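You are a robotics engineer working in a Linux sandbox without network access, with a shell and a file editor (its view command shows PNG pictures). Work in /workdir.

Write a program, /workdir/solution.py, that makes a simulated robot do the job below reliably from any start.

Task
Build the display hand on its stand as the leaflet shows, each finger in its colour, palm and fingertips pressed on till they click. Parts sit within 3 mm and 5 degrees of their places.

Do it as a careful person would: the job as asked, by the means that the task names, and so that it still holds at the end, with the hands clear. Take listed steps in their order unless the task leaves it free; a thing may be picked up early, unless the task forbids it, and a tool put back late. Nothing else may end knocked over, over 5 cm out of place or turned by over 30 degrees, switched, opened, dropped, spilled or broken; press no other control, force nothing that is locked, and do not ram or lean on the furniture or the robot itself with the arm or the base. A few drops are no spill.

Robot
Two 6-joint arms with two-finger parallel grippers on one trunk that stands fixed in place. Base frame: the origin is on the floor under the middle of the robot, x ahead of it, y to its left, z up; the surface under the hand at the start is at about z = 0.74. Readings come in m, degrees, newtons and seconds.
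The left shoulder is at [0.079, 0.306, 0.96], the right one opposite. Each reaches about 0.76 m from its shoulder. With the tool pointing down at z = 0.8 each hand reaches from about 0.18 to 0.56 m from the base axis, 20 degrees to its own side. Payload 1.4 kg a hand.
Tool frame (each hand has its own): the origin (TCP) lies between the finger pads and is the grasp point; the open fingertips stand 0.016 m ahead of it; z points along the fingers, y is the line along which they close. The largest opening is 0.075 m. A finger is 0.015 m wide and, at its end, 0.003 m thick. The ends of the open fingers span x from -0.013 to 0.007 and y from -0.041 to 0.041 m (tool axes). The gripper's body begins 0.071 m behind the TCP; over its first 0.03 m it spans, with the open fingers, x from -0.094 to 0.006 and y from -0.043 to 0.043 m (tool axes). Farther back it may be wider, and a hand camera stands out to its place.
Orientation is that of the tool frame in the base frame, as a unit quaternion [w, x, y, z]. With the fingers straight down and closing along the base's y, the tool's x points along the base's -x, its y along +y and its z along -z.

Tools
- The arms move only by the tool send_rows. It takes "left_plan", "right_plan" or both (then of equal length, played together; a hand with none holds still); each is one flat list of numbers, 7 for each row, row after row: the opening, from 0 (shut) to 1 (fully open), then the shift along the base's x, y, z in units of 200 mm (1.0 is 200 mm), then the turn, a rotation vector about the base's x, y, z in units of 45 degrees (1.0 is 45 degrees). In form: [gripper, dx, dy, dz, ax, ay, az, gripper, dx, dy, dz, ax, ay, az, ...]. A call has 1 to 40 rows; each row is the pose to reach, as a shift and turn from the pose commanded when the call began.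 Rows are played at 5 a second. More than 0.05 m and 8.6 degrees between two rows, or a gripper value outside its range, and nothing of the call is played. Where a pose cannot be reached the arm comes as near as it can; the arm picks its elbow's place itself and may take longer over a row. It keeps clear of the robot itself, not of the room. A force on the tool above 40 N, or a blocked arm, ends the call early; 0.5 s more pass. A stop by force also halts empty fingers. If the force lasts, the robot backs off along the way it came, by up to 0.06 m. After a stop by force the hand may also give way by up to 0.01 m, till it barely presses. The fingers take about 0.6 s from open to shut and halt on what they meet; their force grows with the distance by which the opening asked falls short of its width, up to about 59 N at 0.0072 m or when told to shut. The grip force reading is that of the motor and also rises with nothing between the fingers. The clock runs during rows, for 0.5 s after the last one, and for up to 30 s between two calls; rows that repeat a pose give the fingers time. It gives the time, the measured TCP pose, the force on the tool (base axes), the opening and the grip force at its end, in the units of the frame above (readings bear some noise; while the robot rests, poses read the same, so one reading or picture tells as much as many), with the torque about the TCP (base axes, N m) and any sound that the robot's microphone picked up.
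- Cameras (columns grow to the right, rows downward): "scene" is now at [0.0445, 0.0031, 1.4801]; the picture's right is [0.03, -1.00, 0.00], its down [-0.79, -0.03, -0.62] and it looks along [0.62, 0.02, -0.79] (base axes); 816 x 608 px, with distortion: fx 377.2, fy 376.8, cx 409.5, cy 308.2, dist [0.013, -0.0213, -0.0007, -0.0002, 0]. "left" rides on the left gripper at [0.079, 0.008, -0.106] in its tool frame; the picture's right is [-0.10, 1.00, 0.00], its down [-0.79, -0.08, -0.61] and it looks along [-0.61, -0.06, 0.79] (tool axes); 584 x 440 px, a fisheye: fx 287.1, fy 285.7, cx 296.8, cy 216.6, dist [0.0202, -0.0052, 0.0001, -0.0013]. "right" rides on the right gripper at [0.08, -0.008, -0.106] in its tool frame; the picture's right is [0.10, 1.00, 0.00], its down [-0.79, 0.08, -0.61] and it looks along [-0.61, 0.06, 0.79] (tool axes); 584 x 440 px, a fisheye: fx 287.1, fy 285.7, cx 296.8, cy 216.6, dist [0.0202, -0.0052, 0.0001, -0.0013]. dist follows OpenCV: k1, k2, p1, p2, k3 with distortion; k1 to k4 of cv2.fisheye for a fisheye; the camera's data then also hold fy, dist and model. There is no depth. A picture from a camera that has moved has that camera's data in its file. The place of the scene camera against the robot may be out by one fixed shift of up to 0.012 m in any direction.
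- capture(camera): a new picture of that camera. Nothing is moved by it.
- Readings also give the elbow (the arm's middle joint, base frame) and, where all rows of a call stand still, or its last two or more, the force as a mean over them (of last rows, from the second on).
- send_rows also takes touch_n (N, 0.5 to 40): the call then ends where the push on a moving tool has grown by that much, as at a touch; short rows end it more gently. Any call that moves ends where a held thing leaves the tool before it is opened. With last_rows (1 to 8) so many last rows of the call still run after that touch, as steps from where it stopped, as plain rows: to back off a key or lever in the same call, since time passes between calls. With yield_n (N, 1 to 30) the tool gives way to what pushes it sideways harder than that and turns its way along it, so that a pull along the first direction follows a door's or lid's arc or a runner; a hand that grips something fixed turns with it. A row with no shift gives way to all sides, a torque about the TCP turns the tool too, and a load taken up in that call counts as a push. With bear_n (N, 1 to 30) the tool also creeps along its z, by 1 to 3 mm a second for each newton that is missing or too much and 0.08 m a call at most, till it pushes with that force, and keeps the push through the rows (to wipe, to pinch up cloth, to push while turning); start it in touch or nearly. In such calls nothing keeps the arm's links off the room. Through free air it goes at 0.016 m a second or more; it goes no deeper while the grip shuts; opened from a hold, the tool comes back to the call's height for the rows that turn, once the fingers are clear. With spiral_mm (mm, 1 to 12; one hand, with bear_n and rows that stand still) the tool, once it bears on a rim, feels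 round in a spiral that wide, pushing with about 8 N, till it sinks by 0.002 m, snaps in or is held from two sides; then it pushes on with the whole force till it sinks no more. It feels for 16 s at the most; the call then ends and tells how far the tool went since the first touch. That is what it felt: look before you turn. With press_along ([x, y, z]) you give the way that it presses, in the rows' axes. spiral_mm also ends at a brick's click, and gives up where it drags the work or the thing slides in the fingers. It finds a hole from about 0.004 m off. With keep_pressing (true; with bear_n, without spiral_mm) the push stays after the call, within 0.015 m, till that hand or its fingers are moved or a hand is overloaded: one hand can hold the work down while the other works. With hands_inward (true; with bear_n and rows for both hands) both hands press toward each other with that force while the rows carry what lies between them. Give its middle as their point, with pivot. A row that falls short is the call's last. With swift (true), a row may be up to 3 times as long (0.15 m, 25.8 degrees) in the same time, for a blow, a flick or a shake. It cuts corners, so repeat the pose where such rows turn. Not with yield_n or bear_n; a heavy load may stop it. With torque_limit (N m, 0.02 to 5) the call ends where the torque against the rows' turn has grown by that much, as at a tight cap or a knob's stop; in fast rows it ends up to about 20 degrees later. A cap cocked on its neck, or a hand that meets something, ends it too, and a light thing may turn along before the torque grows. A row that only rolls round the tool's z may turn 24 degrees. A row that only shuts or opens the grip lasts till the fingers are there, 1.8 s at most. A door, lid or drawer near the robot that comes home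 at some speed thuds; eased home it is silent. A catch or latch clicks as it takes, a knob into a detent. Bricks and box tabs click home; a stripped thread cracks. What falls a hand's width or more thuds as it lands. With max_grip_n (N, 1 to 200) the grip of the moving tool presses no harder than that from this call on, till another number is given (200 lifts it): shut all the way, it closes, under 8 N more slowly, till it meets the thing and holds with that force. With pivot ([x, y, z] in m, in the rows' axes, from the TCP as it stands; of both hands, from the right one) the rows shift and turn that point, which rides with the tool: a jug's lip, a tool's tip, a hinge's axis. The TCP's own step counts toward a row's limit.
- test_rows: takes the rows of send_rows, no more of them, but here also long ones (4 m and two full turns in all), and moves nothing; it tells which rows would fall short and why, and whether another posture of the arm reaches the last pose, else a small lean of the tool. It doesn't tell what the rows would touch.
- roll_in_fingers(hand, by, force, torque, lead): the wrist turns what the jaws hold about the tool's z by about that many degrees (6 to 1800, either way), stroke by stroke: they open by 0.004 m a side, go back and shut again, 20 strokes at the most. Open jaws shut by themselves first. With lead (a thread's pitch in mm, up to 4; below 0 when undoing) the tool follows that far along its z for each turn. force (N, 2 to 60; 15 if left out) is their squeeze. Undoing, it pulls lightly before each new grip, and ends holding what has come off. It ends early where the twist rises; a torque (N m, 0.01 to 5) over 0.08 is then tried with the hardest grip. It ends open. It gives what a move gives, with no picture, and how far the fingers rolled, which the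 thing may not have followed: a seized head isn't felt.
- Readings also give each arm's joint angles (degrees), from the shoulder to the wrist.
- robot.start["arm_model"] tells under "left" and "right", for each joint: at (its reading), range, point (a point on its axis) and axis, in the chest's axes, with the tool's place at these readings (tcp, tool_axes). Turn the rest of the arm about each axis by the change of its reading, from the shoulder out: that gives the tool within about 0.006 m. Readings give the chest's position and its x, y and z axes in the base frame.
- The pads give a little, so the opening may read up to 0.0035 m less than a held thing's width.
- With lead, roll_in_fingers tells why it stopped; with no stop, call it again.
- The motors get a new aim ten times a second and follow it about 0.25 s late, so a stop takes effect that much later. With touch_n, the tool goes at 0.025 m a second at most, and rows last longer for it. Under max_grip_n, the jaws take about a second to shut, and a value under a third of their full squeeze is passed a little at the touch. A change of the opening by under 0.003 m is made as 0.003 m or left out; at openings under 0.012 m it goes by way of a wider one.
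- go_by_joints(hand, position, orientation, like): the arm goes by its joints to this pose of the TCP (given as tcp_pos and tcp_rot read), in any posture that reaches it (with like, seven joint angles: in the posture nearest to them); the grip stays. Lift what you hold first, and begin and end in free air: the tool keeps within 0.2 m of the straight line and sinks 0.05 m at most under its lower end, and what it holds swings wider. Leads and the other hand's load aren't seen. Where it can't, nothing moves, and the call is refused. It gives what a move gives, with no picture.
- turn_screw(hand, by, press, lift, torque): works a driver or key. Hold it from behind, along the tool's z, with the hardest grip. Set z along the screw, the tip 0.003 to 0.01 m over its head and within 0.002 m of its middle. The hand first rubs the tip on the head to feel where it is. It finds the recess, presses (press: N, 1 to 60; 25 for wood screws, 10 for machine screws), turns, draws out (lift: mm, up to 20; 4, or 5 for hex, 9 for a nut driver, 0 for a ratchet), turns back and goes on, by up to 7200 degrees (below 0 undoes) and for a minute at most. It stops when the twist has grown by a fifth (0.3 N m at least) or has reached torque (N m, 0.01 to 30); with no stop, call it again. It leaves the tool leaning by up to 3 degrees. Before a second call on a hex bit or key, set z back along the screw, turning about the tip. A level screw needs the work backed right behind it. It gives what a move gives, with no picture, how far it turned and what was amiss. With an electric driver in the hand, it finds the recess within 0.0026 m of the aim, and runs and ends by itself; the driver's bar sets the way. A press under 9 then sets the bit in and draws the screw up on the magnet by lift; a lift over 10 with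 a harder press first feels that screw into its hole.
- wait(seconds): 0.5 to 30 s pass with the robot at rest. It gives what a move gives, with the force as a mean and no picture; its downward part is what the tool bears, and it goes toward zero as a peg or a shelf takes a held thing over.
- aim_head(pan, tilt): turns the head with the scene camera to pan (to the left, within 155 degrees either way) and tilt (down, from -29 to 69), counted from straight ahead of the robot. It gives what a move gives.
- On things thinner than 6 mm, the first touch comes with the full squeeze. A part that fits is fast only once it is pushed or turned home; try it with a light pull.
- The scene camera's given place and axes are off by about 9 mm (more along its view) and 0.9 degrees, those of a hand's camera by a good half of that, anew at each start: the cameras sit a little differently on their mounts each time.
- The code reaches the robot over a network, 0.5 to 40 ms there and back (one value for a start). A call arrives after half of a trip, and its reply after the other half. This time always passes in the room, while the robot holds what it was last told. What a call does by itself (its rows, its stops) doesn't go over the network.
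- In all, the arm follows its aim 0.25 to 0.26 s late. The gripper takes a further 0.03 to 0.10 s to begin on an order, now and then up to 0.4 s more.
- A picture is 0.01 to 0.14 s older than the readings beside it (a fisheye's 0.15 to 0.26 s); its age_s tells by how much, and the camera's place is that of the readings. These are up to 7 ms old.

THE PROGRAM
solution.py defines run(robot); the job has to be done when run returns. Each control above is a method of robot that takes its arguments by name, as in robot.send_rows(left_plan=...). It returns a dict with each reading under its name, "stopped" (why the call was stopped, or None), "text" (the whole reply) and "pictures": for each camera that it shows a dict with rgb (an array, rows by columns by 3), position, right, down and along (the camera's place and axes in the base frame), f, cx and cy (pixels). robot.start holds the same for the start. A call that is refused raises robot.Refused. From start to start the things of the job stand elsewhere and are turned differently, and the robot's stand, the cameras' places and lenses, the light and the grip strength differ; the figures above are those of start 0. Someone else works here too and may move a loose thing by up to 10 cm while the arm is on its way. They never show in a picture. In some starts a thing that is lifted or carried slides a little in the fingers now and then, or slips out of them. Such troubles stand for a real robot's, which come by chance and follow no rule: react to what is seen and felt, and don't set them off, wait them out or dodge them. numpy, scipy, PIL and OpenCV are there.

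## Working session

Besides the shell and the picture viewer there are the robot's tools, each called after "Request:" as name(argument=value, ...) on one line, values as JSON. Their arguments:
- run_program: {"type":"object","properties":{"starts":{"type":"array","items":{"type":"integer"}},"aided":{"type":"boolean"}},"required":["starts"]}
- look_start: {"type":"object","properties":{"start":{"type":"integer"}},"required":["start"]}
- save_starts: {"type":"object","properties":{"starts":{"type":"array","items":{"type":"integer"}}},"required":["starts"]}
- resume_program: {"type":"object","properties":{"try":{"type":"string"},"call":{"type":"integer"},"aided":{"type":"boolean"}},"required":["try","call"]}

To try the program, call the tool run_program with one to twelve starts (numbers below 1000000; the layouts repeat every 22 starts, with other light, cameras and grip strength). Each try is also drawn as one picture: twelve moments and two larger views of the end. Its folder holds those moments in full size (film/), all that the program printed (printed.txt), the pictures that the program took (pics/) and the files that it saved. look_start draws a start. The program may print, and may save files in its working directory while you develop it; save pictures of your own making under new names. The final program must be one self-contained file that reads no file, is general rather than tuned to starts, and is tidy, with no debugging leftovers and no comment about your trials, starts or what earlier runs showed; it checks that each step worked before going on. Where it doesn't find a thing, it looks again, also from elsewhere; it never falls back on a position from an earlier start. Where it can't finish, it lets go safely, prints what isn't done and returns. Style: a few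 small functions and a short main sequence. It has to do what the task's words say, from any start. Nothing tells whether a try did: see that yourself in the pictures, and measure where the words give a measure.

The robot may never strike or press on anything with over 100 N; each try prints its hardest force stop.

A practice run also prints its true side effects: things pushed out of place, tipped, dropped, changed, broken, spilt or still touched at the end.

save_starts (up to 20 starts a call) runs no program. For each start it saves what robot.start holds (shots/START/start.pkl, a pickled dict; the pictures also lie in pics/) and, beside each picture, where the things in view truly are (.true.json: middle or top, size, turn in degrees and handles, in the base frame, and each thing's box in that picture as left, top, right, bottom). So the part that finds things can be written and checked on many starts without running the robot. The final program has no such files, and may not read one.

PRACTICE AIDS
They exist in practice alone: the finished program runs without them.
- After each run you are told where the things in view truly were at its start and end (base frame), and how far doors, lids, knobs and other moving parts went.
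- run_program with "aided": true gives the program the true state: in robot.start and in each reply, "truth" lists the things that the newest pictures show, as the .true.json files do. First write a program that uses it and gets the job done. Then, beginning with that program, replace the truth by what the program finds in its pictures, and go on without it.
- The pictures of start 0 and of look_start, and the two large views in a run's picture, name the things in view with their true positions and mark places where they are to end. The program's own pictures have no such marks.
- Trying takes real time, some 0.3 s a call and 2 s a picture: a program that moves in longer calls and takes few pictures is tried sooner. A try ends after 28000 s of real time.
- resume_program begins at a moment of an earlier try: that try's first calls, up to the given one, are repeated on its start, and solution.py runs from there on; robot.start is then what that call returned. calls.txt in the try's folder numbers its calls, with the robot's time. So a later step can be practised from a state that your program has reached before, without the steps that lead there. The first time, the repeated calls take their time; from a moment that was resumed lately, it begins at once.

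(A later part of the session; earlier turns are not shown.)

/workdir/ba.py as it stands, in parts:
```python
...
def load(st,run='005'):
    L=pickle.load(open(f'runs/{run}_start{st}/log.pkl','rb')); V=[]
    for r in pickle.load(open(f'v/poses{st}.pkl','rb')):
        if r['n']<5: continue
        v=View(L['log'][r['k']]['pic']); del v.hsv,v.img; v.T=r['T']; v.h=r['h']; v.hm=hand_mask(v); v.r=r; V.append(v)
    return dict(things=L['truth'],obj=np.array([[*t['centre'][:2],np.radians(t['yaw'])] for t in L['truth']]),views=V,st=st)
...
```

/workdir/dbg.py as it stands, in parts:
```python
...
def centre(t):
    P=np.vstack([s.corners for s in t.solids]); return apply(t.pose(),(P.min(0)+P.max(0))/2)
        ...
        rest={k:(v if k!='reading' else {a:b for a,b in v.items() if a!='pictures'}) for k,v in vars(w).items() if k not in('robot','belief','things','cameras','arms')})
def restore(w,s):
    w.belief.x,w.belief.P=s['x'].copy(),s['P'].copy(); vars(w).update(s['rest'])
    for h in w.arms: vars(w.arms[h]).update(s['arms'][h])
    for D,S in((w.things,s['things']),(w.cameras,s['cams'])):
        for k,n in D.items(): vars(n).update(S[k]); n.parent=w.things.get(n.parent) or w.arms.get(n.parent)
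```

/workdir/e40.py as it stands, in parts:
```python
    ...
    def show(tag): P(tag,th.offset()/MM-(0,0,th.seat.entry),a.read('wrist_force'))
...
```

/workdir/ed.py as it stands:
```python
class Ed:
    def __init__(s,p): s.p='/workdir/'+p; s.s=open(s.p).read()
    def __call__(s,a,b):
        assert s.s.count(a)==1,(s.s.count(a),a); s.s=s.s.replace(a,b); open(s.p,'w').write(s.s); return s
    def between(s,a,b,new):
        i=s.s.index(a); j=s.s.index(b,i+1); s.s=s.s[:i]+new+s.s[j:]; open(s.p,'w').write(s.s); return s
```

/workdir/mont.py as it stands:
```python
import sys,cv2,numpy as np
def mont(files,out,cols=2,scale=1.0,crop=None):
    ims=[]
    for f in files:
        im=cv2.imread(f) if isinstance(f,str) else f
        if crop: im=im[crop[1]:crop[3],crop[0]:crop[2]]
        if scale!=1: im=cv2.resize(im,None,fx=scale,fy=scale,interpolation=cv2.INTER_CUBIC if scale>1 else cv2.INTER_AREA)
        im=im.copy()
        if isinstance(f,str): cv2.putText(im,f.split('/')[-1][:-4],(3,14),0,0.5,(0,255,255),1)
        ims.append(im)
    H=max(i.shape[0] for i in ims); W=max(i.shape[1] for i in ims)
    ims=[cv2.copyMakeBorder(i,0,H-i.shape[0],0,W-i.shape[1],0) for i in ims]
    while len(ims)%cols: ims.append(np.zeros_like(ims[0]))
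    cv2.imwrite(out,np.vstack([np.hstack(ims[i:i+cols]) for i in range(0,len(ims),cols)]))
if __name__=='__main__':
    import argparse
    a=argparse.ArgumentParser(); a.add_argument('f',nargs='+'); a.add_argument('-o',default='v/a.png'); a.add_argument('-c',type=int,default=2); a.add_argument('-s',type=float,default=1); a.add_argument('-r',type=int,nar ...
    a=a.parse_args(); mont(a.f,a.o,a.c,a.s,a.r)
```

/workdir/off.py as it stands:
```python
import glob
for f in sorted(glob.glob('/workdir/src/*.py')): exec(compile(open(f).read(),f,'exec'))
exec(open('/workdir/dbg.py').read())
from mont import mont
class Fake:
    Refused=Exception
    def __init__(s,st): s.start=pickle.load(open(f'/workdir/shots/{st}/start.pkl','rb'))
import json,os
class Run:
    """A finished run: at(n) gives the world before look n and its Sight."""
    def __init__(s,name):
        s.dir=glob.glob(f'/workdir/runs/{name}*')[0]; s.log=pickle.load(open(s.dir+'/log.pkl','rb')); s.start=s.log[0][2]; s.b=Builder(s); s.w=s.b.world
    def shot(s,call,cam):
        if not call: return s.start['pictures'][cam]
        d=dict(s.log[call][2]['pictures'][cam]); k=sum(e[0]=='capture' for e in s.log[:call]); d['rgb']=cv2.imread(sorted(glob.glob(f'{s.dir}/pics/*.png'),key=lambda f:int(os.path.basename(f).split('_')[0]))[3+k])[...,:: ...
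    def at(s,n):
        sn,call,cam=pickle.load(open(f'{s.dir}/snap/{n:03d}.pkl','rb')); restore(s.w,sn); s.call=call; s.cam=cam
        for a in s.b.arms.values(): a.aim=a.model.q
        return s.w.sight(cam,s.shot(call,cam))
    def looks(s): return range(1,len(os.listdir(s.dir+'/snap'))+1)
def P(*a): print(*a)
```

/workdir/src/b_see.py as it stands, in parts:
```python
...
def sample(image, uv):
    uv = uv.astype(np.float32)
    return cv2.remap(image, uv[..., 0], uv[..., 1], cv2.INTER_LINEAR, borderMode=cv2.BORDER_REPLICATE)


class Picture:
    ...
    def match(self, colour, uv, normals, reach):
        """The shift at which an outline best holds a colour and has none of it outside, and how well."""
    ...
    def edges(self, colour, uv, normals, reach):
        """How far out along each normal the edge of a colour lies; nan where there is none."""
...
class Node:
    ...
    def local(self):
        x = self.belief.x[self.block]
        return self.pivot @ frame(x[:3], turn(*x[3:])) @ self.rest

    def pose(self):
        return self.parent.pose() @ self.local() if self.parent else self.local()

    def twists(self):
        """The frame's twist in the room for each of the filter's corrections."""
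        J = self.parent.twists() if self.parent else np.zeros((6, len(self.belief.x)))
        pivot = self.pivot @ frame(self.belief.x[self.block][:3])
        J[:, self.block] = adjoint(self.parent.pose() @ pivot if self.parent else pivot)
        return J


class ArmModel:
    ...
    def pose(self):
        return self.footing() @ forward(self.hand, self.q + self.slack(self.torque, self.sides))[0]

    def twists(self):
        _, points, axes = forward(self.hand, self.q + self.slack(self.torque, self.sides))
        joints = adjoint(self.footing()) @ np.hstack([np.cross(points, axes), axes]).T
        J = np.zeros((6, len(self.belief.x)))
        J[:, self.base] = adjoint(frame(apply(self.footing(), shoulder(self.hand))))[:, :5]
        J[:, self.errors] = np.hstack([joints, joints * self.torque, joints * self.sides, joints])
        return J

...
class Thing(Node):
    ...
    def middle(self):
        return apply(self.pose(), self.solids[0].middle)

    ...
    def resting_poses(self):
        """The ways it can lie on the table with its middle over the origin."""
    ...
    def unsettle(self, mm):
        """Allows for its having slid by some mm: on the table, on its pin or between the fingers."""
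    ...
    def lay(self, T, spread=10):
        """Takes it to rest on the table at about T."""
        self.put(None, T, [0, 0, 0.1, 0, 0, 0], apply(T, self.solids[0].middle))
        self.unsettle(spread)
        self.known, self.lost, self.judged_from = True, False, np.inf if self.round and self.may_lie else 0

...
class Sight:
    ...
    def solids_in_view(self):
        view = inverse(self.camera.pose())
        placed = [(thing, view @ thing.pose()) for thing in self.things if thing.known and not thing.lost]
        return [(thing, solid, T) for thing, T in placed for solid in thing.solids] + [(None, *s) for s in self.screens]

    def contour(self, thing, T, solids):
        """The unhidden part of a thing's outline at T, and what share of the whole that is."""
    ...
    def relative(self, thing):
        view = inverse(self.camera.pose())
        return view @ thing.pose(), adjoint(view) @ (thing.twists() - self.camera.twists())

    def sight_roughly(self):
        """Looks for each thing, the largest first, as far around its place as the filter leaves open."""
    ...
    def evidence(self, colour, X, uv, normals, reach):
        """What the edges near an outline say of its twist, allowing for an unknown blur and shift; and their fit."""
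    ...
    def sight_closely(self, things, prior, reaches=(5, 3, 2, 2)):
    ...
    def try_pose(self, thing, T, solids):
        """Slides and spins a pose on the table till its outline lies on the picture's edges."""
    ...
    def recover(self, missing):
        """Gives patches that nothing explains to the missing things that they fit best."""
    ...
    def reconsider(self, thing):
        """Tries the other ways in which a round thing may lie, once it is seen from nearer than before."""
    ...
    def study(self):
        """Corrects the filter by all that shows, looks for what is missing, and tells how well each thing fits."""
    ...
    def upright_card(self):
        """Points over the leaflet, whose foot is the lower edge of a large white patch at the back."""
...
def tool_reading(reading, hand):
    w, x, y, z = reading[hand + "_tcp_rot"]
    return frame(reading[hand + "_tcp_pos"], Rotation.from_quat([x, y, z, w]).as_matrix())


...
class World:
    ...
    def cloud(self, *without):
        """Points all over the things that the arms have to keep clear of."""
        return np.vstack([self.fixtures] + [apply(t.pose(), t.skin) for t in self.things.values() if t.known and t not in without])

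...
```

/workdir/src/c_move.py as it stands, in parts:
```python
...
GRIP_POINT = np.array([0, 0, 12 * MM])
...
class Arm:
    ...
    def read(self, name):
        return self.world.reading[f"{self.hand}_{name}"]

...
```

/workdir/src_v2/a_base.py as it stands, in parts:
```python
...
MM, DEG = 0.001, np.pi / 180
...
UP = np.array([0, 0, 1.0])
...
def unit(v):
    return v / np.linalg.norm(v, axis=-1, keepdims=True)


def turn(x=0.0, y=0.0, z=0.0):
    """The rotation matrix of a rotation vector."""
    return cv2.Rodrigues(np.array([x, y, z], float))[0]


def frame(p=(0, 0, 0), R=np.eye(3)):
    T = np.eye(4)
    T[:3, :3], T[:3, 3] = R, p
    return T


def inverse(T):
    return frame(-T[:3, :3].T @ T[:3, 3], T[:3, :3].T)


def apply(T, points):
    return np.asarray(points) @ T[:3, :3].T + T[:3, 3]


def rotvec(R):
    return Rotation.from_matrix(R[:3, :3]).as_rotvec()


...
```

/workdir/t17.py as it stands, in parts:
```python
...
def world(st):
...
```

View /workdir/v/a.png

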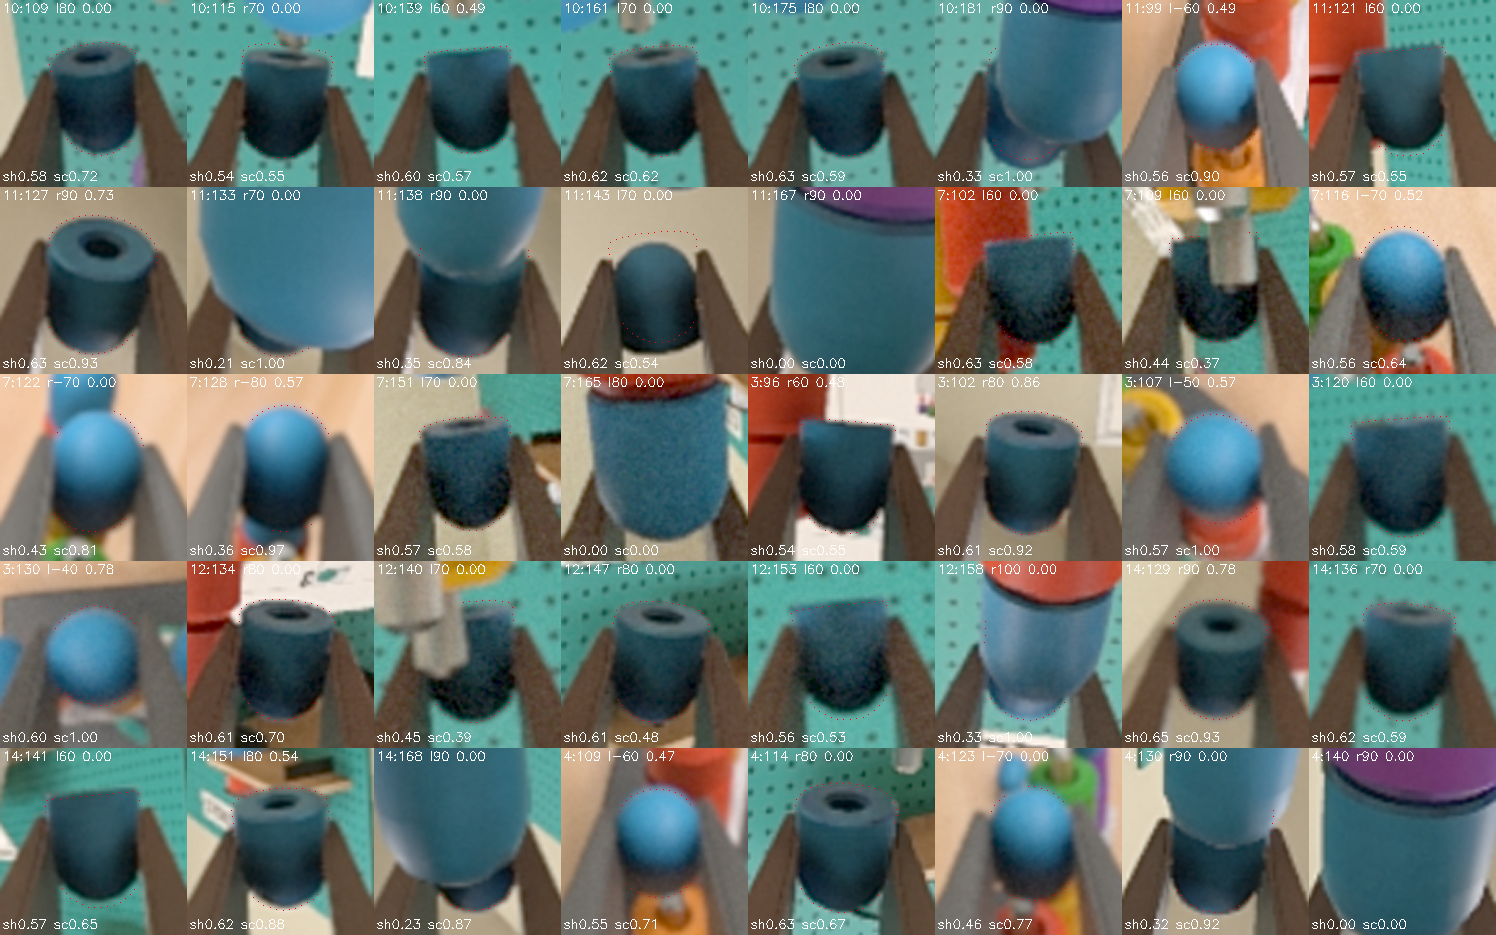

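```bash
cd /workdir && cp -r src src_v3 && cat > t42.py <<'EOF'
from off import *
import re
def errors(r,t):
    w=r.w; tr=r.log[r.call][2].get('truth') or []; tp=[x for x in tr if x['name']=='palm']; kind='fingertip' if 'tip' in t.name else 'segment'; cand=[x for x in tr if kind in x['name']]
    if not tp or not cand: return None
    palm=w.things['palm']; E=palm.pose(); Tt=frame(tp[0]['centre'],turn(z=tp[0]['yaw']*DEG))@frame(-apply(inverse(E),centre(palm)))
    est=apply(inverse(E),centre(t)); x=min(cand,key=lambda x:np.linalg.norm(apply(inverse(Tt),x['centre'])-est)); tru=apply(inverse(Tt),x['centre'])
    if np.linalg.norm(tru-est)>.012: return None
    e=E[:3,:3]@(tru-est); fw=unit((t.middle()-w.cameras[r.cam].pose()[:3,3])*(1,1,0))
    J=t.twists()-palm.twists(); G=J[:3]+np.cross(J[3:].T,t.pose()[:3,3]).T; sd=np.sqrt(np.linalg.eigvalsh((G@w.belief.P@G.T)[:2,:2]))/MM
    return np.array([e@fw/MM,e@np.cross(UP,fw)/MM,e[2]/MM,x['tilt']-np.arccos(t.pose()[2,2])/DEG,sd[1]])
def firsts(r,kind='fingertip'):
    first=None; mv=''
    for l in open(r.dir+'/out.txt'):
        if l.startswith('MOVE'): mv=l; first=True
        m=re.match(r'  look (\d+) call (\d+) [lr] .*held ([\d.]+)',l)
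        if m and first and kind in mv and 'seat' in mv: first=False; yield int(m.group(1)),re.search(r' ([lr]-?\d+)',mv).group(1)
if __name__=='__main__':
  E=[];F=[]
  for run in sys.argv[2:]:
    r=Run(run); w=r.w; line=''
    for n,g in firsts(r,os.environ.get('K','fingertip')):
        s=r.at(n); arm=w.arms[r.cam]; t=[t for t in w.things.values() if t.parent is arm][0]; L=t.local(); s.study(); e=errors(r,t); f=s.fits.get(t,0); F.append(f)
        d=np.linalg.norm((t.local()-L)[:3,3])/MM,rotvec(t.local()@inverse(L))[1]/DEG
        line+=f" {n}{g}:{f:.2f}/{d[0]:.1f}/{d[1]:.0f}"+('' if e is None else '(%.1f %.1f %.1f t%.0f sd%.1f)'%tuple(e))
        if e is not None: E.append(e)
    if int(sys.argv[1]): print(run[9:],line)
  E=np.array(E); print('n',len(E),'mean',E.mean(0),'rms',np.sqrt((E**2).mean(0)),'fit>.45',np.mean(np.array(F)>.45).round(2),'mean fit',np.mean(F).round(2))
EOF
export OMP_NUM_THREADS=1; R="023_start10 023_start11 023_start7 023_start3 023_start12 023_start14 023_start4 023_start13 023_start21 023_start9"
python3 t42.py 0 $R
python3 - <<'EOF'
from ed import Ed
e=Ed('src/b_see.py')
e("""                mask &= (saturation > least - paler * lax) & (value > darkest)
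""","""                mask = mask & (saturation > least - paler * lax) & (value > darkest) | (value < 0.08) & (lax and colour == "blue")
""")
EOF
python3 t42.py 1 $R
```

```text
n 35 mean [-0.19 -0.3   0.21  5.21  2.49] rms [ 0.99  1.17  0.92 29.9   2.96] fit>.45 0.36 mean fit 0.24
10  109l80:0.00/0.0/0 115r70:0.00/0.0/0 139l60:0.46/0.6/-2(-1.3 -4.7 0.1 t-1 sd2.0) 161l70:0.00/0.0/0(-1.7 -3.5 0.4 t2 sd4.5) 175l80:0.00/0.0/0(-2.1 -0.7 0.9 t0 sd4.5) 181r90:0.00/0.0/0
11  99l-60:0.51/3.9/9(-1.8 -0.4 2.4 t-5 sd1.4) 121l60:0.00/0.0/0 127r90:0.77/0.4/0(-0.1 0.6 0.3 t-1 sd1.0) 133r70:0.00/0.0/0(-1.4 -0.8 0.4 t2 sd1.6) 138r90:0.00/0.0/0(-1.1 0.1 0.7 t-1 sd1.5) 143l70:0.00/0.0/0(1.3 -0.8 0.4 t177 sd4.5) 167r90:0.00/0.0/0(-1.5 1.3 1.2 t-1 sd1.6)
7  102l60:0.47/0.8/-0(0.8 0.4 -0.0 t0 sd1.3) 109l60:0.00/0.0/0 116l-70:0.85/1.0/-1(-0.7 -0.4 -0.2 t-2 sd0.7) 122r-70:0.58/0.8/-1 128r-80:0.69/0.5/0(0.1 0.6 2.9 t2 sd1.3) 151l70:0.65/0.1/0(0.1 1.9 -0.3 t-0 sd1.2) 165l80:0.00/0.0/0
3  96r60:0.81/0.2/1(1.6 -0.1 -0.7 t-0 sd1.1) 102r80:0.92/0.5/1 107l-50:0.57/0.2/-0 120l60:0.00/0.0/0(0.7 -0.1 -0.9 t2 sd4.5) 130l-40:0.78/0.9/-0(-0.2 -0.2 -0.7 t1 sd0.4)
12  134r80:0.00/0.0/0(0.4 -0.1 -0.1 t-0 sd4.5) 140l70:0.00/0.0/0 147r80:0.49/1.3/1 153l60:0.00/0.0/0(-0.5 -0.6 -0.4 t-0 sd1.6) 158r100:0.00/0.0/0(0.2 0.2 0.7 t0 sd1.5)
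14  129r90:0.81/0.5/-0(0.8 -0.1 -0.4 t-1 sd1.1) 136r70:0.00/0.0/0(-1.7 -0.7 -0.4 t-0 sd4.6) 141l60:0.00/0.0/0(0.8 -0.1 -0.8 t-0 sd4.5) 151l80:0.54/0.5/-0(-0.0 -0.2 0.9 t3 sd1.0) 168l90:0.00/0.0/0
4  109l-60:0.49/0.7/1 114r80:0.00/0.0/0(0.8 -0.1 -0.8 t2 sd4.5) 123l-70:0.63/0.2/-1(0.6 -0.5 -0.3 t0 sd0.8) 130r90:0.00/0.0/0 140r90:0.00/0.0/0(-0.2 -0.5 0.9 t2 sd1.5)
13  97l80:0.61/0.3/1 104r-70:0.50/0.5/-0 110l80:0.72/0.1/1(0.3 -0.3 0.1 t-0 sd1.0) 117r-70:0.57/1.0/-1(-0.7 -1.1 0.1 t0 sd1.2) 127r10:0.88/0.3/0(0.6 -0.7 -1.4 t-0 sd0.8)
21  135r80:0.46/3.2/4 140l70:0.00/0.0/0(0.3 0.1 -1.2 t1 sd1.6) 149r-70:0.91/0.3/-1 154l90:0.00/0.0/0(0.5 0.1 0.6 t0 sd1.6) 164r80:0.00/0.0/0(-0.1 0.2 -0.1 t3 sd4.5)
9  93l-60:0.00/0.0/0 99r80:0.69/0.7/2(-0.7 -0.7 0.9 t-2 sd1.1) 105l-80:0.90/0.4/-0(0.6 1.5 1.1 t-0 sd0.8) 112r60:0.00/0.0/0 124r80:0.77/1.0/-1(0.5 -0.1 0.9 t2 sd1.2)
n 35 mean [-0.14 -0.3   0.2   5.22  2.08] rms [ 0.95  1.17  0.92 29.89  2.54] fit>.45 0.49 mean fit 0.33
```

```bash
cd /workdir && python3 - <<'EOF'
from ed import Ed
e=Ed('src/b_see.py')
e.between('''    def reconsider(self, thing):''','''    def upright_card(self):''','''    def reconsider(self, thing):
        """Tries the other ways in which a round thing may lie."""
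        spot, solids = frame(thing.middle() * (1, 1, 0)), self.solids_in_view()
        tried = [self.try_pose(thing, T, solids) for T in [thing.pose()] + [spot @ T for T in thing.resting_poses()[::3]]]
        scores = [fit - np.linalg.norm(apply(T, thing.solids[0].middle) - thing.middle()) / 0.05 for fit, T in tried]
        fit, T = tried[np.argmax(scores)]
        if fit > 0.6 and max(scores) > scores[0] + 0.1:
            thing.lay(T, 3)
        return fit > 0.6

    def sight_all(self, state, shifted=(), ignored=()):
        """Corrects the filter from a state, allowing for some things to have shifted; gives those that show."""
        self.belief.x, self.belief.P = state[0].copy(), state[1].copy()
        for thing in shifted:
            thing.unsettle(4)
        prior, found = self.belief.state(), self.sight_roughly(ignored)
        self.sight_closely(found, prior)
        return found

    def misfits(self, least):
        return {thing for thing in self.things if self.fits.get(thing, thing not in self.expected) < least}

    def study(self):
        """Corrects the filter by all that shows, looks for what is missing, and tells how well each thing fits."""
        state = self.belief.state()
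        found, doubtful = self.sight_all(state), self.misfits(0.45)
        if doubtful:
            bearers = {thing.bearer() for thing in doubtful}
            found = self.sight_all(state, doubtful | bearers)
            ignored = self.misfits(0.45) | self.misfits(0.6) & doubtful
            self.sight_all(state, doubtful - ignored | {thing.bearer() for thing in doubtful - ignored}, ignored)
        fits, again = self.fits, []
        for thing in self.things:
            if thing in self.expected and thing.parent is None:
                thing.lost = thing not in found
                if thing in found and thing.may_have_toppled and fits.get(thing, 0) < 0.75 and self.reconsider(thing):
                    again.append(thing)
        again += self.recover([thing for thing in self.things if thing.lost or not thing.known])
        self.sight_closely(again, self.belief.state(), (3, 2))
        self.fits = {**fits, **self.fits}
        for thing in self.fits:
            thing.unsettle(0.1)
        return self.fits

''')
e('''    def sight_roughly(self):''','''    def sight_roughly(self, ignored):''')
e('''        known = [thing for thing in self.things if thing.known and not thing.lost]
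        for thing in sorted(known''','''        known = [thing for thing in self.things if thing.known and not thing.lost and thing not in ignored]
        for thing in sorted(known''')
e('''    def fade(self, block, keep, spread):''','''    def state(self):
        return self.x.copy(), self.P.copy()

    def fade(self, block, keep, spread):''')
e('''prior, view = (self.belief.x.copy(), self.belief.P.copy()), inverse''','''prior, view = self.belief.state(), inverse''')
e('''        self.may_lie, self.judged_from, self.failures = colour == "blue", 0, []
''','''        self.may_lie, self.may_have_toppled, self.failures = colour == "blue", False, []
''')
e('''self.known, self.lost, self.judged_from = True, False, np.inf if self.round and self.may_lie else 0''','''self.known, self.lost, self.may_have_toppled = True, False, self.round and self.may_lie''')
e('''    def lies(self):''','''    def bearer(self):
        """The stand for a fitted part, else the thing itself."""
        return self.parent.bearer() if isinstance(self.parent, Thing) else self

    def lies(self):''')
e('''self.world.cloud(*(other for other in self.things if other.parent is None))''','''self.world.cloud(*(other for other in self.things if other.parent is None or other.bearer() is thing))''')
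e('''if other.known and not other.lost and other.parent is not thing):''','''if other.known and not other.lost and other.bearer() is not thing):''')
EOF
sed -n '/def between/,$p' ed.py; grep -n "def upright_card" src/b_see.py
export OMP_NUM_THREADS=1; sed -i 's/^def restore(w,s):/def restore(w,s):\n    for k,v in s["things"].items():\n        if "judged_from" in v: v["may_have_toppled"]=v.pop("judged_from")>0/' dbg.py
python3 t42.py 1 023_start10 023_start11 023_start7 023_start3 023_start12 023_start14 023_start4 023_start13 023_start21 023_start9 | tail -11 | cut -c1-330
```

```text
    def between(s,a,b,new):
        i=s.s.index(a); j=s.s.index(b,i+1); s.s=s.s[:i]+new+s.s[j:]; open(s.p,'w').write(s.s); return s
516:    def upright_card(self):
10  109l80:0.00/0.0/0 115r70:0.00/0.0/0 139l60:0.46/0.6/-2(-1.3 -4.7 0.1 t-1 sd2.0) 161l70:0.00/0.0/0(-1.7 -3.8 0.4 t2 sd2.0) 175l80:0.00/0.0/0(-2.1 -0.7 0.9 t0 sd1.6) 181r90:0.00/0.0/0
11  99l-60:0.00/0.0/0(-0.0 -0.6 0.3 t2 sd1.5) 121l60:0.00/0.0/0 127r90:0.77/0.4/0(-0.1 0.6 0.3 t-1 sd1.0) 133r70:0.00/0.0/0(-1.4 -0.8 0.4 t2 sd1.6) 138r90:0.00/0.0/0(-1.1 0.1 0.7 t-1 sd1.5) 143l70:0.00/0.0/0(1.3 -0.8 0.3 t177 sd1.6) 167r90:0.00/0.0/0(-1.5 1.3 1.2 t-1 sd1.6)
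7  102l60:0.47/0.8/-0(0.8 0.4 -0.0 t0 sd1.3) 109l60:0.00/0.0/0 116l-70:0.85/1.0/-1(-0.7 -0.4 -0.2 t-2 sd0.7) 122r-70:0.58/0.8/-1 128r-80:0.69/0.5/0(0.1 0.6 2.9 t2 sd4.2) 151l70:0.65/0.1/0(0.1 1.9 -0.3 t-0 sd1.2) 165l80:0.00/0.0/0
3  96r60:0.81/0.2/1(0.8 -0.0 -0.7 t-1 sd1.1) 102r80:0.92/0.5/1 107l-50:0.57/0.1/-1 120l60:0.00/0.0/0(0.8 -0.1 -0.9 t2 sd1.6) 130l-40:0.78/0.9/-0(-0.2 -0.6 -1.2 t1 sd0.5)
12  134r80:0.00/0.0/0(0.4 -0.1 -0.1 t-0 sd1.5) 140l70:0.00/0.0/0 147r80:0.49/1.3/1 153l60:0.00/0.0/0(-0.5 -0.6 -0.4 t-0 sd1.6) 158r100:0.00/0.0/0(0.2 0.2 0.7 t0 sd1.5)
14  129r90:0.81/0.5/-0(0.8 -0.1 -0.4 t-1 sd1.1) 136r70:0.00/0.0/0(-1.5 -0.7 -0.4 t-0 sd1.7) 141l60:0.00/0.0/0(0.9 -0.1 -0.8 t-0 sd1.6) 151l80:0.54/0.5/-0(-0.1 -0.4 1.0 t3 sd1.4) 168l90:0.00/0.0/0
4  109l-60:0.49/0.8/1 114r80:0.00/0.0/0(0.3 -0.3 -0.9 t2 sd1.7) 123l-70:0.62/0.3/-1(-0.5 0.2 0.2 t0 sd1.0) 130r90:0.00/0.0/0 140r90:0.00/0.0/0(-0.5 0.3 0.8 t2 sd1.5)
13  97l80:0.60/0.3/0 104r-70:0.50/0.5/-0 110l80:0.72/0.1/1(0.3 -0.3 0.1 t-0 sd1.0) 117r-70:0.56/1.0/-1(-0.7 -1.1 0.1 t0 sd1.2) 127r10:0.88/0.3/0(0.6 -0.7 -1.4 t0 sd0.8)
21  135r80:0.00/0.0/0 140l70:0.00/0.0/0(0.3 0.1 -1.2 t1 sd1.6) 149r-70:0.91/0.3/-1 154l90:0.00/0.0/0(0.8 0.0 0.4 t0 sd1.6) 164r80:0.00/0.0/0(-0.1 0.2 -0.1 t3 sd4.5)
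9  93l-60:0.00/0.0/0 99r80:0.69/0.7/2(-0.7 -0.7 0.9 t-2 sd1.1) 105l-80:0.91/0.4/-0(0.5 1.8 1.1 t-0 sd1.1) 112r60:0.00/0.0/0 124r80:0.77/1.0/-1(0.5 -0.1 0.9 t2 sd1.2)
n 35 mean [-0.15 -0.29  0.14  5.42  1.53] rms [ 0.86  1.21  0.85 29.88  1.72] fit>.45 0.45 mean fit 0.31
```

```bash
cd /workdir && python3 - <<'EOF'
from ed import Ed
e=Ed('src/b_see.py')
e('''            bearers = {thing.bearer() for thing in doubtful}
            found = self.sight_all(state, doubtful | bearers)
            ignored = self.misfits(0.45) | self.misfits(0.6) & doubtful
            self.sight_all(state, doubtful - ignored | {thing.bearer() for thing in doubtful - ignored}, ignored)
''','''            bearers = {t.bearer() for t in doubtful} - {t.bearer() for t, fit in self.fits.items() if fit > 0.6}
            found = self.sight_all(state, doubtful | bearers)
            ignored = self.misfits(0.45) | self.misfits(0.6) & doubtful
            self.sight_all(state, doubtful - ignored | bearers & {t.bearer() for t in doubtful - ignored}, ignored)
''')
EOF
cat > t43.py <<'EOF'
from off import *
ims=[]
for a in sys.argv[1:]:
    run,n=a.split(':'); r=Run('023_start'+run); s=r.at(int(n)); arm=r.w.arms[r.cam]; t=[t for t in r.w.things.values() if t.parent is arm][0]
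    X,uv,nn,sh=s.contour(t,s.relative(t)[0],s.solids_in_view()); sc,shift=s.picture.match('blue',uv,nn,8); o=s.picture.edges('blue',uv,nn,5)
    h,sa,v=[sample(x,(uv-3*nn)[None])[0] for x in s.picture.hsv]
    print(a,'score %.2f'%sc,shift,'sh %.2f'%sh); print('  o',o.round(1)); print('  hue',h.round(0)); print('  val',v); print('  sat',sa)
EOF
OMP_NUM_THREADS=1 python3 t43.py 10:109 12:134 14:141 3:120 | cut -c1-250
```

```text
10:109 score 0.72 [1. 1.] sh 0.58
  o [5.3 nan nan nan nan nan nan nan nan nan 4.7 2.6 nan nan nan nan nan nan nan nan nan nan nan nan nan nan nan nan nan nan]
  hue [206. 206. 204. 204. 203. 202. 204. 202. 198. 200. 201. 197. 197. 194. 194. 192. 194. 191. 191. 198. 203. 206. 206. 204. 199. 196. 193. 191. 191. 193.]
  val [0.09 0.1  0.12 0.14 0.14 0.14 0.13 0.12 0.11 0.12 0.11 0.09 0.2  0.23 0.23 0.22 0.22 0.2  0.15 0.13 0.15 0.16 0.18 0.2  0.21 0.22 0.21 0.21 0.22 0.21]
  sat [0.9  0.88 0.8  0.73 0.68 0.64 0.61 0.67 0.7  0.57 0.47 0.6  0.51 0.43 0.41 0.4  0.39 0.36 0.4  0.49 0.52 0.56 0.58 0.53 0.42 0.34 0.34 0.4  0.44 0.56]
12:134 score 0.92 [0. 2.] sh 0.61
  o [ 0.3  nan  nan  nan  0.1  0.3  0.7  0.7  0.8  0.9  1.1  1.5  nan  nan  nan  nan  nan  nan  nan  nan  nan  nan  nan -0.2 -0.3 -0.1  0.1  nan -0.2  nan  nan  nan -0.3  nan]
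  hue [192. 194. 133. 212. 275. 189. 207. 208. 208. 209. 208. 208. 212. 211. 214. 217. 197. 194. 192. 189. 192. 197. 200. 196. 197. 194. 198. 200. 200. 194. 188. 189. 193. 191.]
  val [0.27 0.21 0.02 0.02 0.02 0.03 0.07 0.11 0.13 0.13 0.12 0.1  0.09 0.07 0.06 0.04 0.14 0.2  0.2  0.23 0.24 0.23 0.2  0.18 0.17 0.15 0.15 0.14 0.16 0.2  0.24 0.24 0.24 0.26]
  sat [0.25 0.44 0.3  0.25 0.29 0.46 0.68 0.64 0.64 0.65 0.7  0.68 0.66 0.7  0.73 0.85 0.4  0.2  0.16 0.15 0.16 0.16 0.16 0.22 0.23 0.25 0.22 0.15 0.16 0.14 0.16 0.17 0.2  0.22]
14:141 score 0.65 [-1. -2.] sh 0.57
  o [4.5 nan nan nan nan 5.2 nan nan nan nan nan 4.8 2.7 1.8 0.9 0.6 2.8 nan nan nan nan nan nan nan nan nan nan 1.1 0.7 nan nan nan]
  hue [172. 172. 174. 172. 171. 170. 169. 167. 168. 170. 171. 171. 172. 179. 199. 201. 191. 200. 198. 198. 197. 196. 197. 196. 196. 197. 197. 197. 197. 194. 194. 197.]
  val [0.12 0.13 0.12 0.18 0.19 0.17 0.15 0.16 0.18 0.12 0.11 0.16 0.08 0.06 0.18 0.2  0.29 0.18 0.16 0.17 0.17 0.17 0.18 0.2  0.2  0.21 0.23 0.23 0.23 0.25 0.24 0.23]
  sat [0.84 0.81 0.8  0.74 0.71 0.69 0.7  0.66 0.65 0.72 0.8  0.76 0.88 0.75 0.64 0.64 0.55 0.67 0.71 0.72 0.7  0.7  0.7  0.68 0.67 0.68 0.68 0.71 0.73 0.69 0.68 0.72]
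3:120 score 0.59 [-0.46  1.69] sh 0.58
  o [4.1 nan nan nan nan nan nan nan nan nan nan nan 4.2 3.6 1.8 1.7 1.5 1.  nan nan nan nan 1.1 1.  0.7 0.3 0.6 1.2 1.4 1.  0.8 0.  0.  nan]
  hue [183. 182. 181. 186. 185. 185. 190. 192. 184. 189. 198. 188. 191. 200. 202. 200. 179. 196. 198. 195. 195. 194. 193. 197. 200. 200. 200. 203. 201. 198. 193. 187. 188. 194.]
  val [0.03 0.04 0.04 0.05 0.07 0.07 0.06 0.07 0.06 0.06 0.05 0.05 0.04 0.03 0.23 0.24 0.27 0.27 0.21 0.2  0.19 0.18 0.19 0.24 0.28 0.28 0.26 0.25 0.23 0.24 0.26 0.29 0.28 0.24]
  sat [0.97 0.95 0.89 0.88 0.84 0.76 0.89 0.92 0.95 0.96 0.91 0.96 0.96 0.92 0.75 0.68 0.43 0.59 0.6  0.55 0.54 0.57 0.6  0.6  0.58 0.57 0.54 0.55 0.59 0.58 0.56 0.51 0.52 0.56]
```

```bash
cd /workdir && python3 - <<'EOF'
from ed import Ed
e=Ed('src/b_see.py')
e('''    def solids_in_view(self):''','''    def colour(self, thing):
        """Seen from below, a held fingertip lies in the gripper's shade."""
        shaded = thing.colour == "blue" and thing.parent is self.camera.parent and thing.middle()[2] > self.camera.pose()[2, 3]
        return "dark" if shaded else thing.colour

    def solids_in_view(self):''')
e('''colour == thing.colour, np.minimum''','''colour == self.colour(thing), np.minimum''')
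e('''score, shift = self.picture.match(thing.colour, uv, normals, np.clip''','''score, shift = self.picture.match(self.colour(thing), uv, normals, np.clip''')
e('''self.fits[thing] = self.evidence(thing.colour,''','''self.fits[thing] = self.evidence(self.colour(thing),''')
EOF
export OMP_NUM_THREADS=1;python3 t42.py 1 023_start10 023_start11 023_start7 023_start3 023_start12 023_start14 023_start4 023_start13 023_start21 023_start9 | tail -11 | cut -c1-330
```

```text
10  109l80:0.84/0.1/2 115r70:0.81/1.1/-0 139l60:0.55/0.1/0(-1.3 -4.7 0.3 t-0 sd2.0) 161l70:0.72/0.4/1(-2.1 -3.9 0.1 t1 sd2.0) 175l80:0.86/0.8/0(-2.0 -0.8 0.1 t-0 sd1.1) 181r90:0.62/1.9/-1
11  99l-60:0.00/0.0/0(-0.0 -0.6 0.3 t2 sd1.5) 121l60:0.62/1.0/-2 127r90:0.00/0.0/0(-0.0 0.4 0.6 t-0 sd1.5) 133r70:0.00/0.0/0(-1.4 -0.8 0.4 t2 sd1.6) 138r90:0.00/0.0/0(-1.1 0.1 0.7 t-1 sd1.5) 143l70:0.00/0.0/0(1.3 -0.8 0.3 t177 sd1.6) 167r90:0.00/0.0/0(-1.5 1.3 1.2 t-1 sd1.6)
7  102l60:0.82/1.4/-2(-0.9 0.3 -0.4 t0 sd1.3) 109l60:0.85/0.5/-1 116l-70:0.85/1.0/-1(-0.7 -0.4 -0.2 t-2 sd0.7) 122r-70:0.58/0.8/-1 128r-80:0.69/0.5/0(0.1 0.6 2.9 t2 sd4.2) 151l70:0.78/0.3/-0(-0.2 2.0 -0.5 t-0 sd1.2) 165l80:0.00/0.0/0
3  96r60:0.77/0.1/-0(1.9 -0.1 -0.5 t0 sd1.1) 102r80:0.89/0.4/0 107l-50:0.57/0.2/-1 120l60:0.53/0.3/2(0.2 -0.0 -1.1 t-1 sd1.1) 130l-40:0.78/0.9/-0(-0.3 -0.3 -0.0 t1 sd0.3)
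12  134r80:0.72/0.4/1(-0.1 -0.1 -0.3 t-1 sd1.0) 140l70:0.74/0.5/-1 147r80:0.51/0.2/-0 153l60:0.00/0.0/0(-0.5 -0.6 -0.4 t-0 sd1.6) 158r100:0.00/0.0/0(0.2 0.2 0.7 t0 sd1.5)
14  129r90:0.72/1.0/-0(0.4 -0.0 -0.7 t-1 sd1.1) 136r70:0.65/0.9/1(-2.5 -0.7 -0.4 t-1 sd1.2) 141l60:0.65/1.5/-2(-0.1 -0.2 0.1 t1 sd1.3) 151l80:0.78/0.5/0(-0.8 -0.4 0.4 t2 sd1.0) 168l90:0.00/0.0/0
4  109l-60:0.49/0.7/1 114r80:0.00/0.0/0(0.8 -0.1 -0.8 t2 sd1.6) 123l-70:0.63/0.2/-1(0.6 -0.5 -0.3 t0 sd0.8) 130r90:0.00/0.0/0 140r90:0.00/0.0/0(-0.5 0.3 0.8 t2 sd1.5)
13  97l80:0.71/0.4/1 104r-70:0.50/0.5/-0 110l80:0.87/0.2/1(0.0 -0.2 -0.0 t-1 sd1.0) 117r-70:0.56/1.0/-1(-0.7 -1.1 0.1 t0 sd1.2) 127r10:0.88/0.3/0(0.6 -0.7 -1.5 t-0 sd0.8)
21  135r80:0.46/1.5/1 140l70:0.00/0.0/0(0.3 0.1 -1.2 t1 sd1.6) 149r-70:0.91/0.3/-1 154l90:0.00/0.0/0(0.8 0.0 0.4 t0 sd1.6) 164r80:0.83/0.4/1(-0.3 0.1 -0.5 t2 sd1.0)
9  93l-60:0.00/0.0/0 99r80:0.75/0.3/-0(-1.1 -0.6 0.7 t0 sd1.1) 105l-80:0.90/0.4/-0(0.6 1.5 1.1 t-0 sd0.8) 112r60:0.65/0.7/-0 124r80:0.56/1.1/1(0.2 -0.1 0.9 t1 sd1.3)
n 35 mean [-0.29 -0.31  0.09  5.34  1.36] rms [ 0.98  1.21  0.8  29.88  1.48] fit>.45 0.71 mean fit 0.5
```

```bash
cd /workdir && cat > t44.py <<'EOF'
from off import *
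import re
for run in sys.argv[1:]:
    d=glob.glob(f'runs/{run}')[0]; log=pickle.load(open(d+'/log.pkl','rb')); L=open(d+'/out.txt').read().split('\n'); call=0
    for i,l in enumerate(L):
        if l.startswith('MOVE'): mv=l; h={'l':'left','r':'right'}[re.search(r' ([lr])-?\d+',l).group(1)]
        m=re.match(r'  look \d+ call (\d+)',l)
        if m: call=int(m.group(1))
        m=re.match(r'   click (\w+) pushes (\d)',l)
        if m and 'tip' in mv:
            nxt=next(int(re.match(r'  look \d+ call (\d+)',x).group(1)) for x in L[i:] if x.startswith('  look'))
            ks=[k for k in range(call+1,nxt) if log[k][0]=='send_rows' and len(log[k][1][h+'_plan'])>=28]; n=int(m.group(2)); k0=ks[0]
            Pt=lambda k:apply(tool_reading(log[k][2],h),GRIP_POINT)/MM
            D=[Pt(k)-Pt(k0-1) for k in range(k0,k0+n)]
            if m.group(1)=='False' or n>2: print(run[9:],k0,m.group(1)[0],' '.join('%.1f/%.1f'%(np.hypot(*x[:2]),x[2]) for x in D),end=' | ')
    print()
EOF
python3 t44.py 023_start10 023_start11 023_start7 023_start12 023_start14 023_start4 023_start3 023_start9 023_start13 023_start21
```

```text
10 377 F 2.2/-1.2 6.3/-3.1 11.0/-5.1 9.5/-6.7 | 10 389 F 1.1/0.1 1.9/-0.1 2.4/-0.6 3.5/-1.4 | 10 399 F 1.6/0.3 2.0/-0.1 2.4/-0.1 4.8/-1.9 | 10 420 F 2.5/-1.2 3.4/-1.7 5.5/-1.9 5.3/-3.0 | 10 439 F 3.2/-3.5 4.8/-4.4 5.3/-4.9 6.6/-3.7 | 10 460 F 2.3/-2.8 2.5/-3.1 2.5/-3.0 4.5/-7.9 | 10 481 F 2.6/-1.7 3.2/-2.7 3.6/-3.1 6.3/-4.6 | 10 517 F 0.2/-0.3 0.7/-0.1 1.2/0.1 0.8/0.3 | 10 527 F 0.4/0.1 0.6/0.3 1.2/-0.5 1.5/-0.2 | 10 539 F 0.3/0.3 0.6/0.2 0.7/0.2 0.6/-0.2 | 10 550 F 0.8/0.3 0.8/0.2 1.0/-0.4 1.4/0.1 | 10 561 F 0.2/0.2 0.7/0.0 1.7/0.3 1.8/-0.4 | 10 577 F 0.9/-0.3 1.0/0.2 1.0/0.1 1.1/0.3 | 10 588 F 1.9/0.3 0.7/0.1 0.9/-0.0 0.6/-0.4 | 10 613 F 1.4/-0.1 1.7/-0.1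 1.8/0.2 2.1/-0.1 | 10 624 F 1.3/0.7 1.1/0.3 1.7/0.5 1.8/-0.2 | 10 636 F 0.6/0.5 1.3/-0.2 1.3/0.3 1.9/0.6 | 10 646 F 1.9/-0.9 2.7/-1.0 1.9/-0.8 2.0/-0.9 | 
11 315 F 1.2/-3.7 2.9/-4.4 3.1/-4.5 2.4/-4.9 | 11 325 F 1.5/0.2 2.0/-0.1 2.4/0.1 2.6/0.0 | 11 334 F 0.1/0.3 0.2/0.4 0.2/0.3 1.0/0.2 | 11 343 F 0.7/0.4 1.0/0.2 1.3/0.3 0.1/0.3 | 11 352 F 1.5/-3.8 2.2/-4.8 1.8/-4.9 1.8/-5.1 | 11 361 F 1.4/0.4 1.7/0.4 0.9/0.1 1.4/0.1 | 11 371 F 0.5/0.3 0.5/0.3 0.7/-0.2 0.0/0.1 | 11 404 T 1.3/-2.1 0.8/-3.5 1.3/-8.1 | 11 486 F 0.5/0.1 0.3/-0.0 1.0/0.2 1.3/-0.2 | 11 495 F 0.7/0.3 0.8/0.1 0.3/0.4 0.5/0.3 | 11 507 F 0.6/0.3 0.2/0.4 0.6/0.1 0.5/-0.0 | 11 514 F 0.3/0.4 0.8/0.5 0.6/0.5 0.7/0.5 | 11 527 F 0.9/0.3 0.7/-0.0 0.3/0.3 1.5/0.4 | 11 537 F 1.4/0.3 0.1/0.3 0.6/0.3 1.1/0.2 | 11 544 F 0.3/0.2 0.1/0.2 0.5/-0.1 0.1/0.1 | 
7 418 F 0.3/-2.2 0.8/-3.2 1.7/-4.3 0.5/-7.6 | 7 445 F 1.3/-3.4 0.8/-4.6 2.1/-5.8 2.0/-7.9 | 7 456 F 1.4/-0.3 1.5/-0.5 2.6/-0.3 3.2/0.1 | 7 465 F 1.6/-0.0 1.9/0.6 0.5/0.3 1.9/-1.3 | 7 476 F 0.7/0.2 0.7/-1.5 1.5/-2.7 1.9/-3.9 | 7 497 F 0.3/-0.2 0.3/-1.3 1.1/-1.7 0.8/-2.5 | 7 507 F 1.1/0.0 0.8/-0.1 1.1/-0.1 1.5/-0.6 | 7 516 F 1.2/0.2 0.3/-0.7 0.4/-0.5 1.6/-0.3 | 7 607 T 0.9/-2.3 0.4/-5.0 0.4/-5.5 0.5/-10.0 | 
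12 453 T 0.4/-1.7 0.2/-5.5 0.1/-9.7 | 
14 459 T 1.1/-4.6 1.2/-6.6 1.3/-8.8 1.6/-10.4 | 14 554 F 0.9/-3.2 0.4/-4.1 0.9/-4.5 1.0/-4.3 | 14 561 T 2.7/-3.5 1.3/-5.5 3.0/-9.2 | 
4 364 T 0.3/-0.2 2.8/-1.0 1.9/-10.3 | 4 427 T 0.2/-4.8 0.7/-5.4 0.2/-9.1 | 


13 398 T 0.9/-3.8 0.5/-6.1 1.0/-9.5 | 
21 501 T 0.3/-3.2 0.3/-4.1 0.3/-6.2 0.6/-8.7 | 21 563 T 0.4/-3.5 0.5/-5.2 0.1/-7.5 0.3/-9.5 | 
```

```bash
cd /workdir && sed -i "s/if m and 'tip' in mv:/if m and os.environ.get('K','tip') in mv:/; s/or n>2: print/or n>int(os.environ.get('N',2)): print/" t44.py; K=palm N=0 python3 t44.py 023_start10 023_start11 023_start7 023_start12 023_start14 023_start4 023_start3 023_start9 023_start13 023_start21 | tr -d '\n'; echo; N=0 python3 t44.py 023_start3 023_start9 023_start13  023_start21| cut -c1-400
```

```text
10 92 T 2.2/-0.6 1.9/-2.6 | 11 112 T 0.2/-0.4 1.7/-0.9 1.3/-1.8 | 7 89 T 0.3/-0.2 0.9/-0.0 0.7/-1.7 | 12 108 T 0.4/0.8 1.2/0.2 0.4/0.5 2.4/-0.8 | 14 137 T 1.0/0.2 0.8/0.0 0.6/-1.2 | 4 129 T 1.8/-0.1 2.5/-0.2 2.1/-1.0 | 3 99 T 0.5/-0.2 1.0/-0.4 0.6/-1.7 | 9 87 T 0.8/0.2 1.2/0.2 1.6/-0.2 0.8/-1.0 | 13 101 T 0.9/-0.1 0.6/0.0 1.1/-0.0 1.9/-1.1 | 21 116 T 1.5/0.4 2.7/-0.1 1.4/-0.2 0.3/-1.9 | 
3 316 T 1.1/-4.1 0.7/-8.7 | 3 333 T 0.8/-4.0 1.6/-8.8 | 3 355 T 0.0/-3.5 0.3/-9.0 | 3 405 T 1.4/-3.4 1.4/-8.6 | 3 439 T 0.3/-3.0 1.1/-8.0 | 
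9 304 T 1.3/-4.0 0.4/-9.6 | 9 325 T 0.7/-2.9 1.7/-9.3 | 9 358 T 1.5/-3.5 1.1/-9.6 | 9 377 T 0.8/-3.7 2.3/-9.3 | 9 428 T 1.7/-3.1 1.1/-9.0 | 
13 331 T 1.2/-4.6 1.3/-9.3 | 13 353 T 0.1/-3.8 0.5/-8.7 | 13 375 T 0.8/-3.7 0.9/-9.7 | 13 398 T 0.9/-3.8 0.5/-6.1 1.0/-9.5 | 13 435 T 1.3/-2.5 1.3/-8.5 | 
21 447 T 0.5/-2.1 0.5/-10.0 | 21 470 T 2.2/-4.1 3.9/-9.3 | 21 501 T 0.3/-3.2 0.3/-4.1 0.3/-6.2 0.6/-8.7 | 21 525 T 1.2/-4.4 1.4/-9.7 | 21 563 T 0.4/-3.5 0.5/-5.2 0.1/-7.5 0.3/-9.5 | 
```

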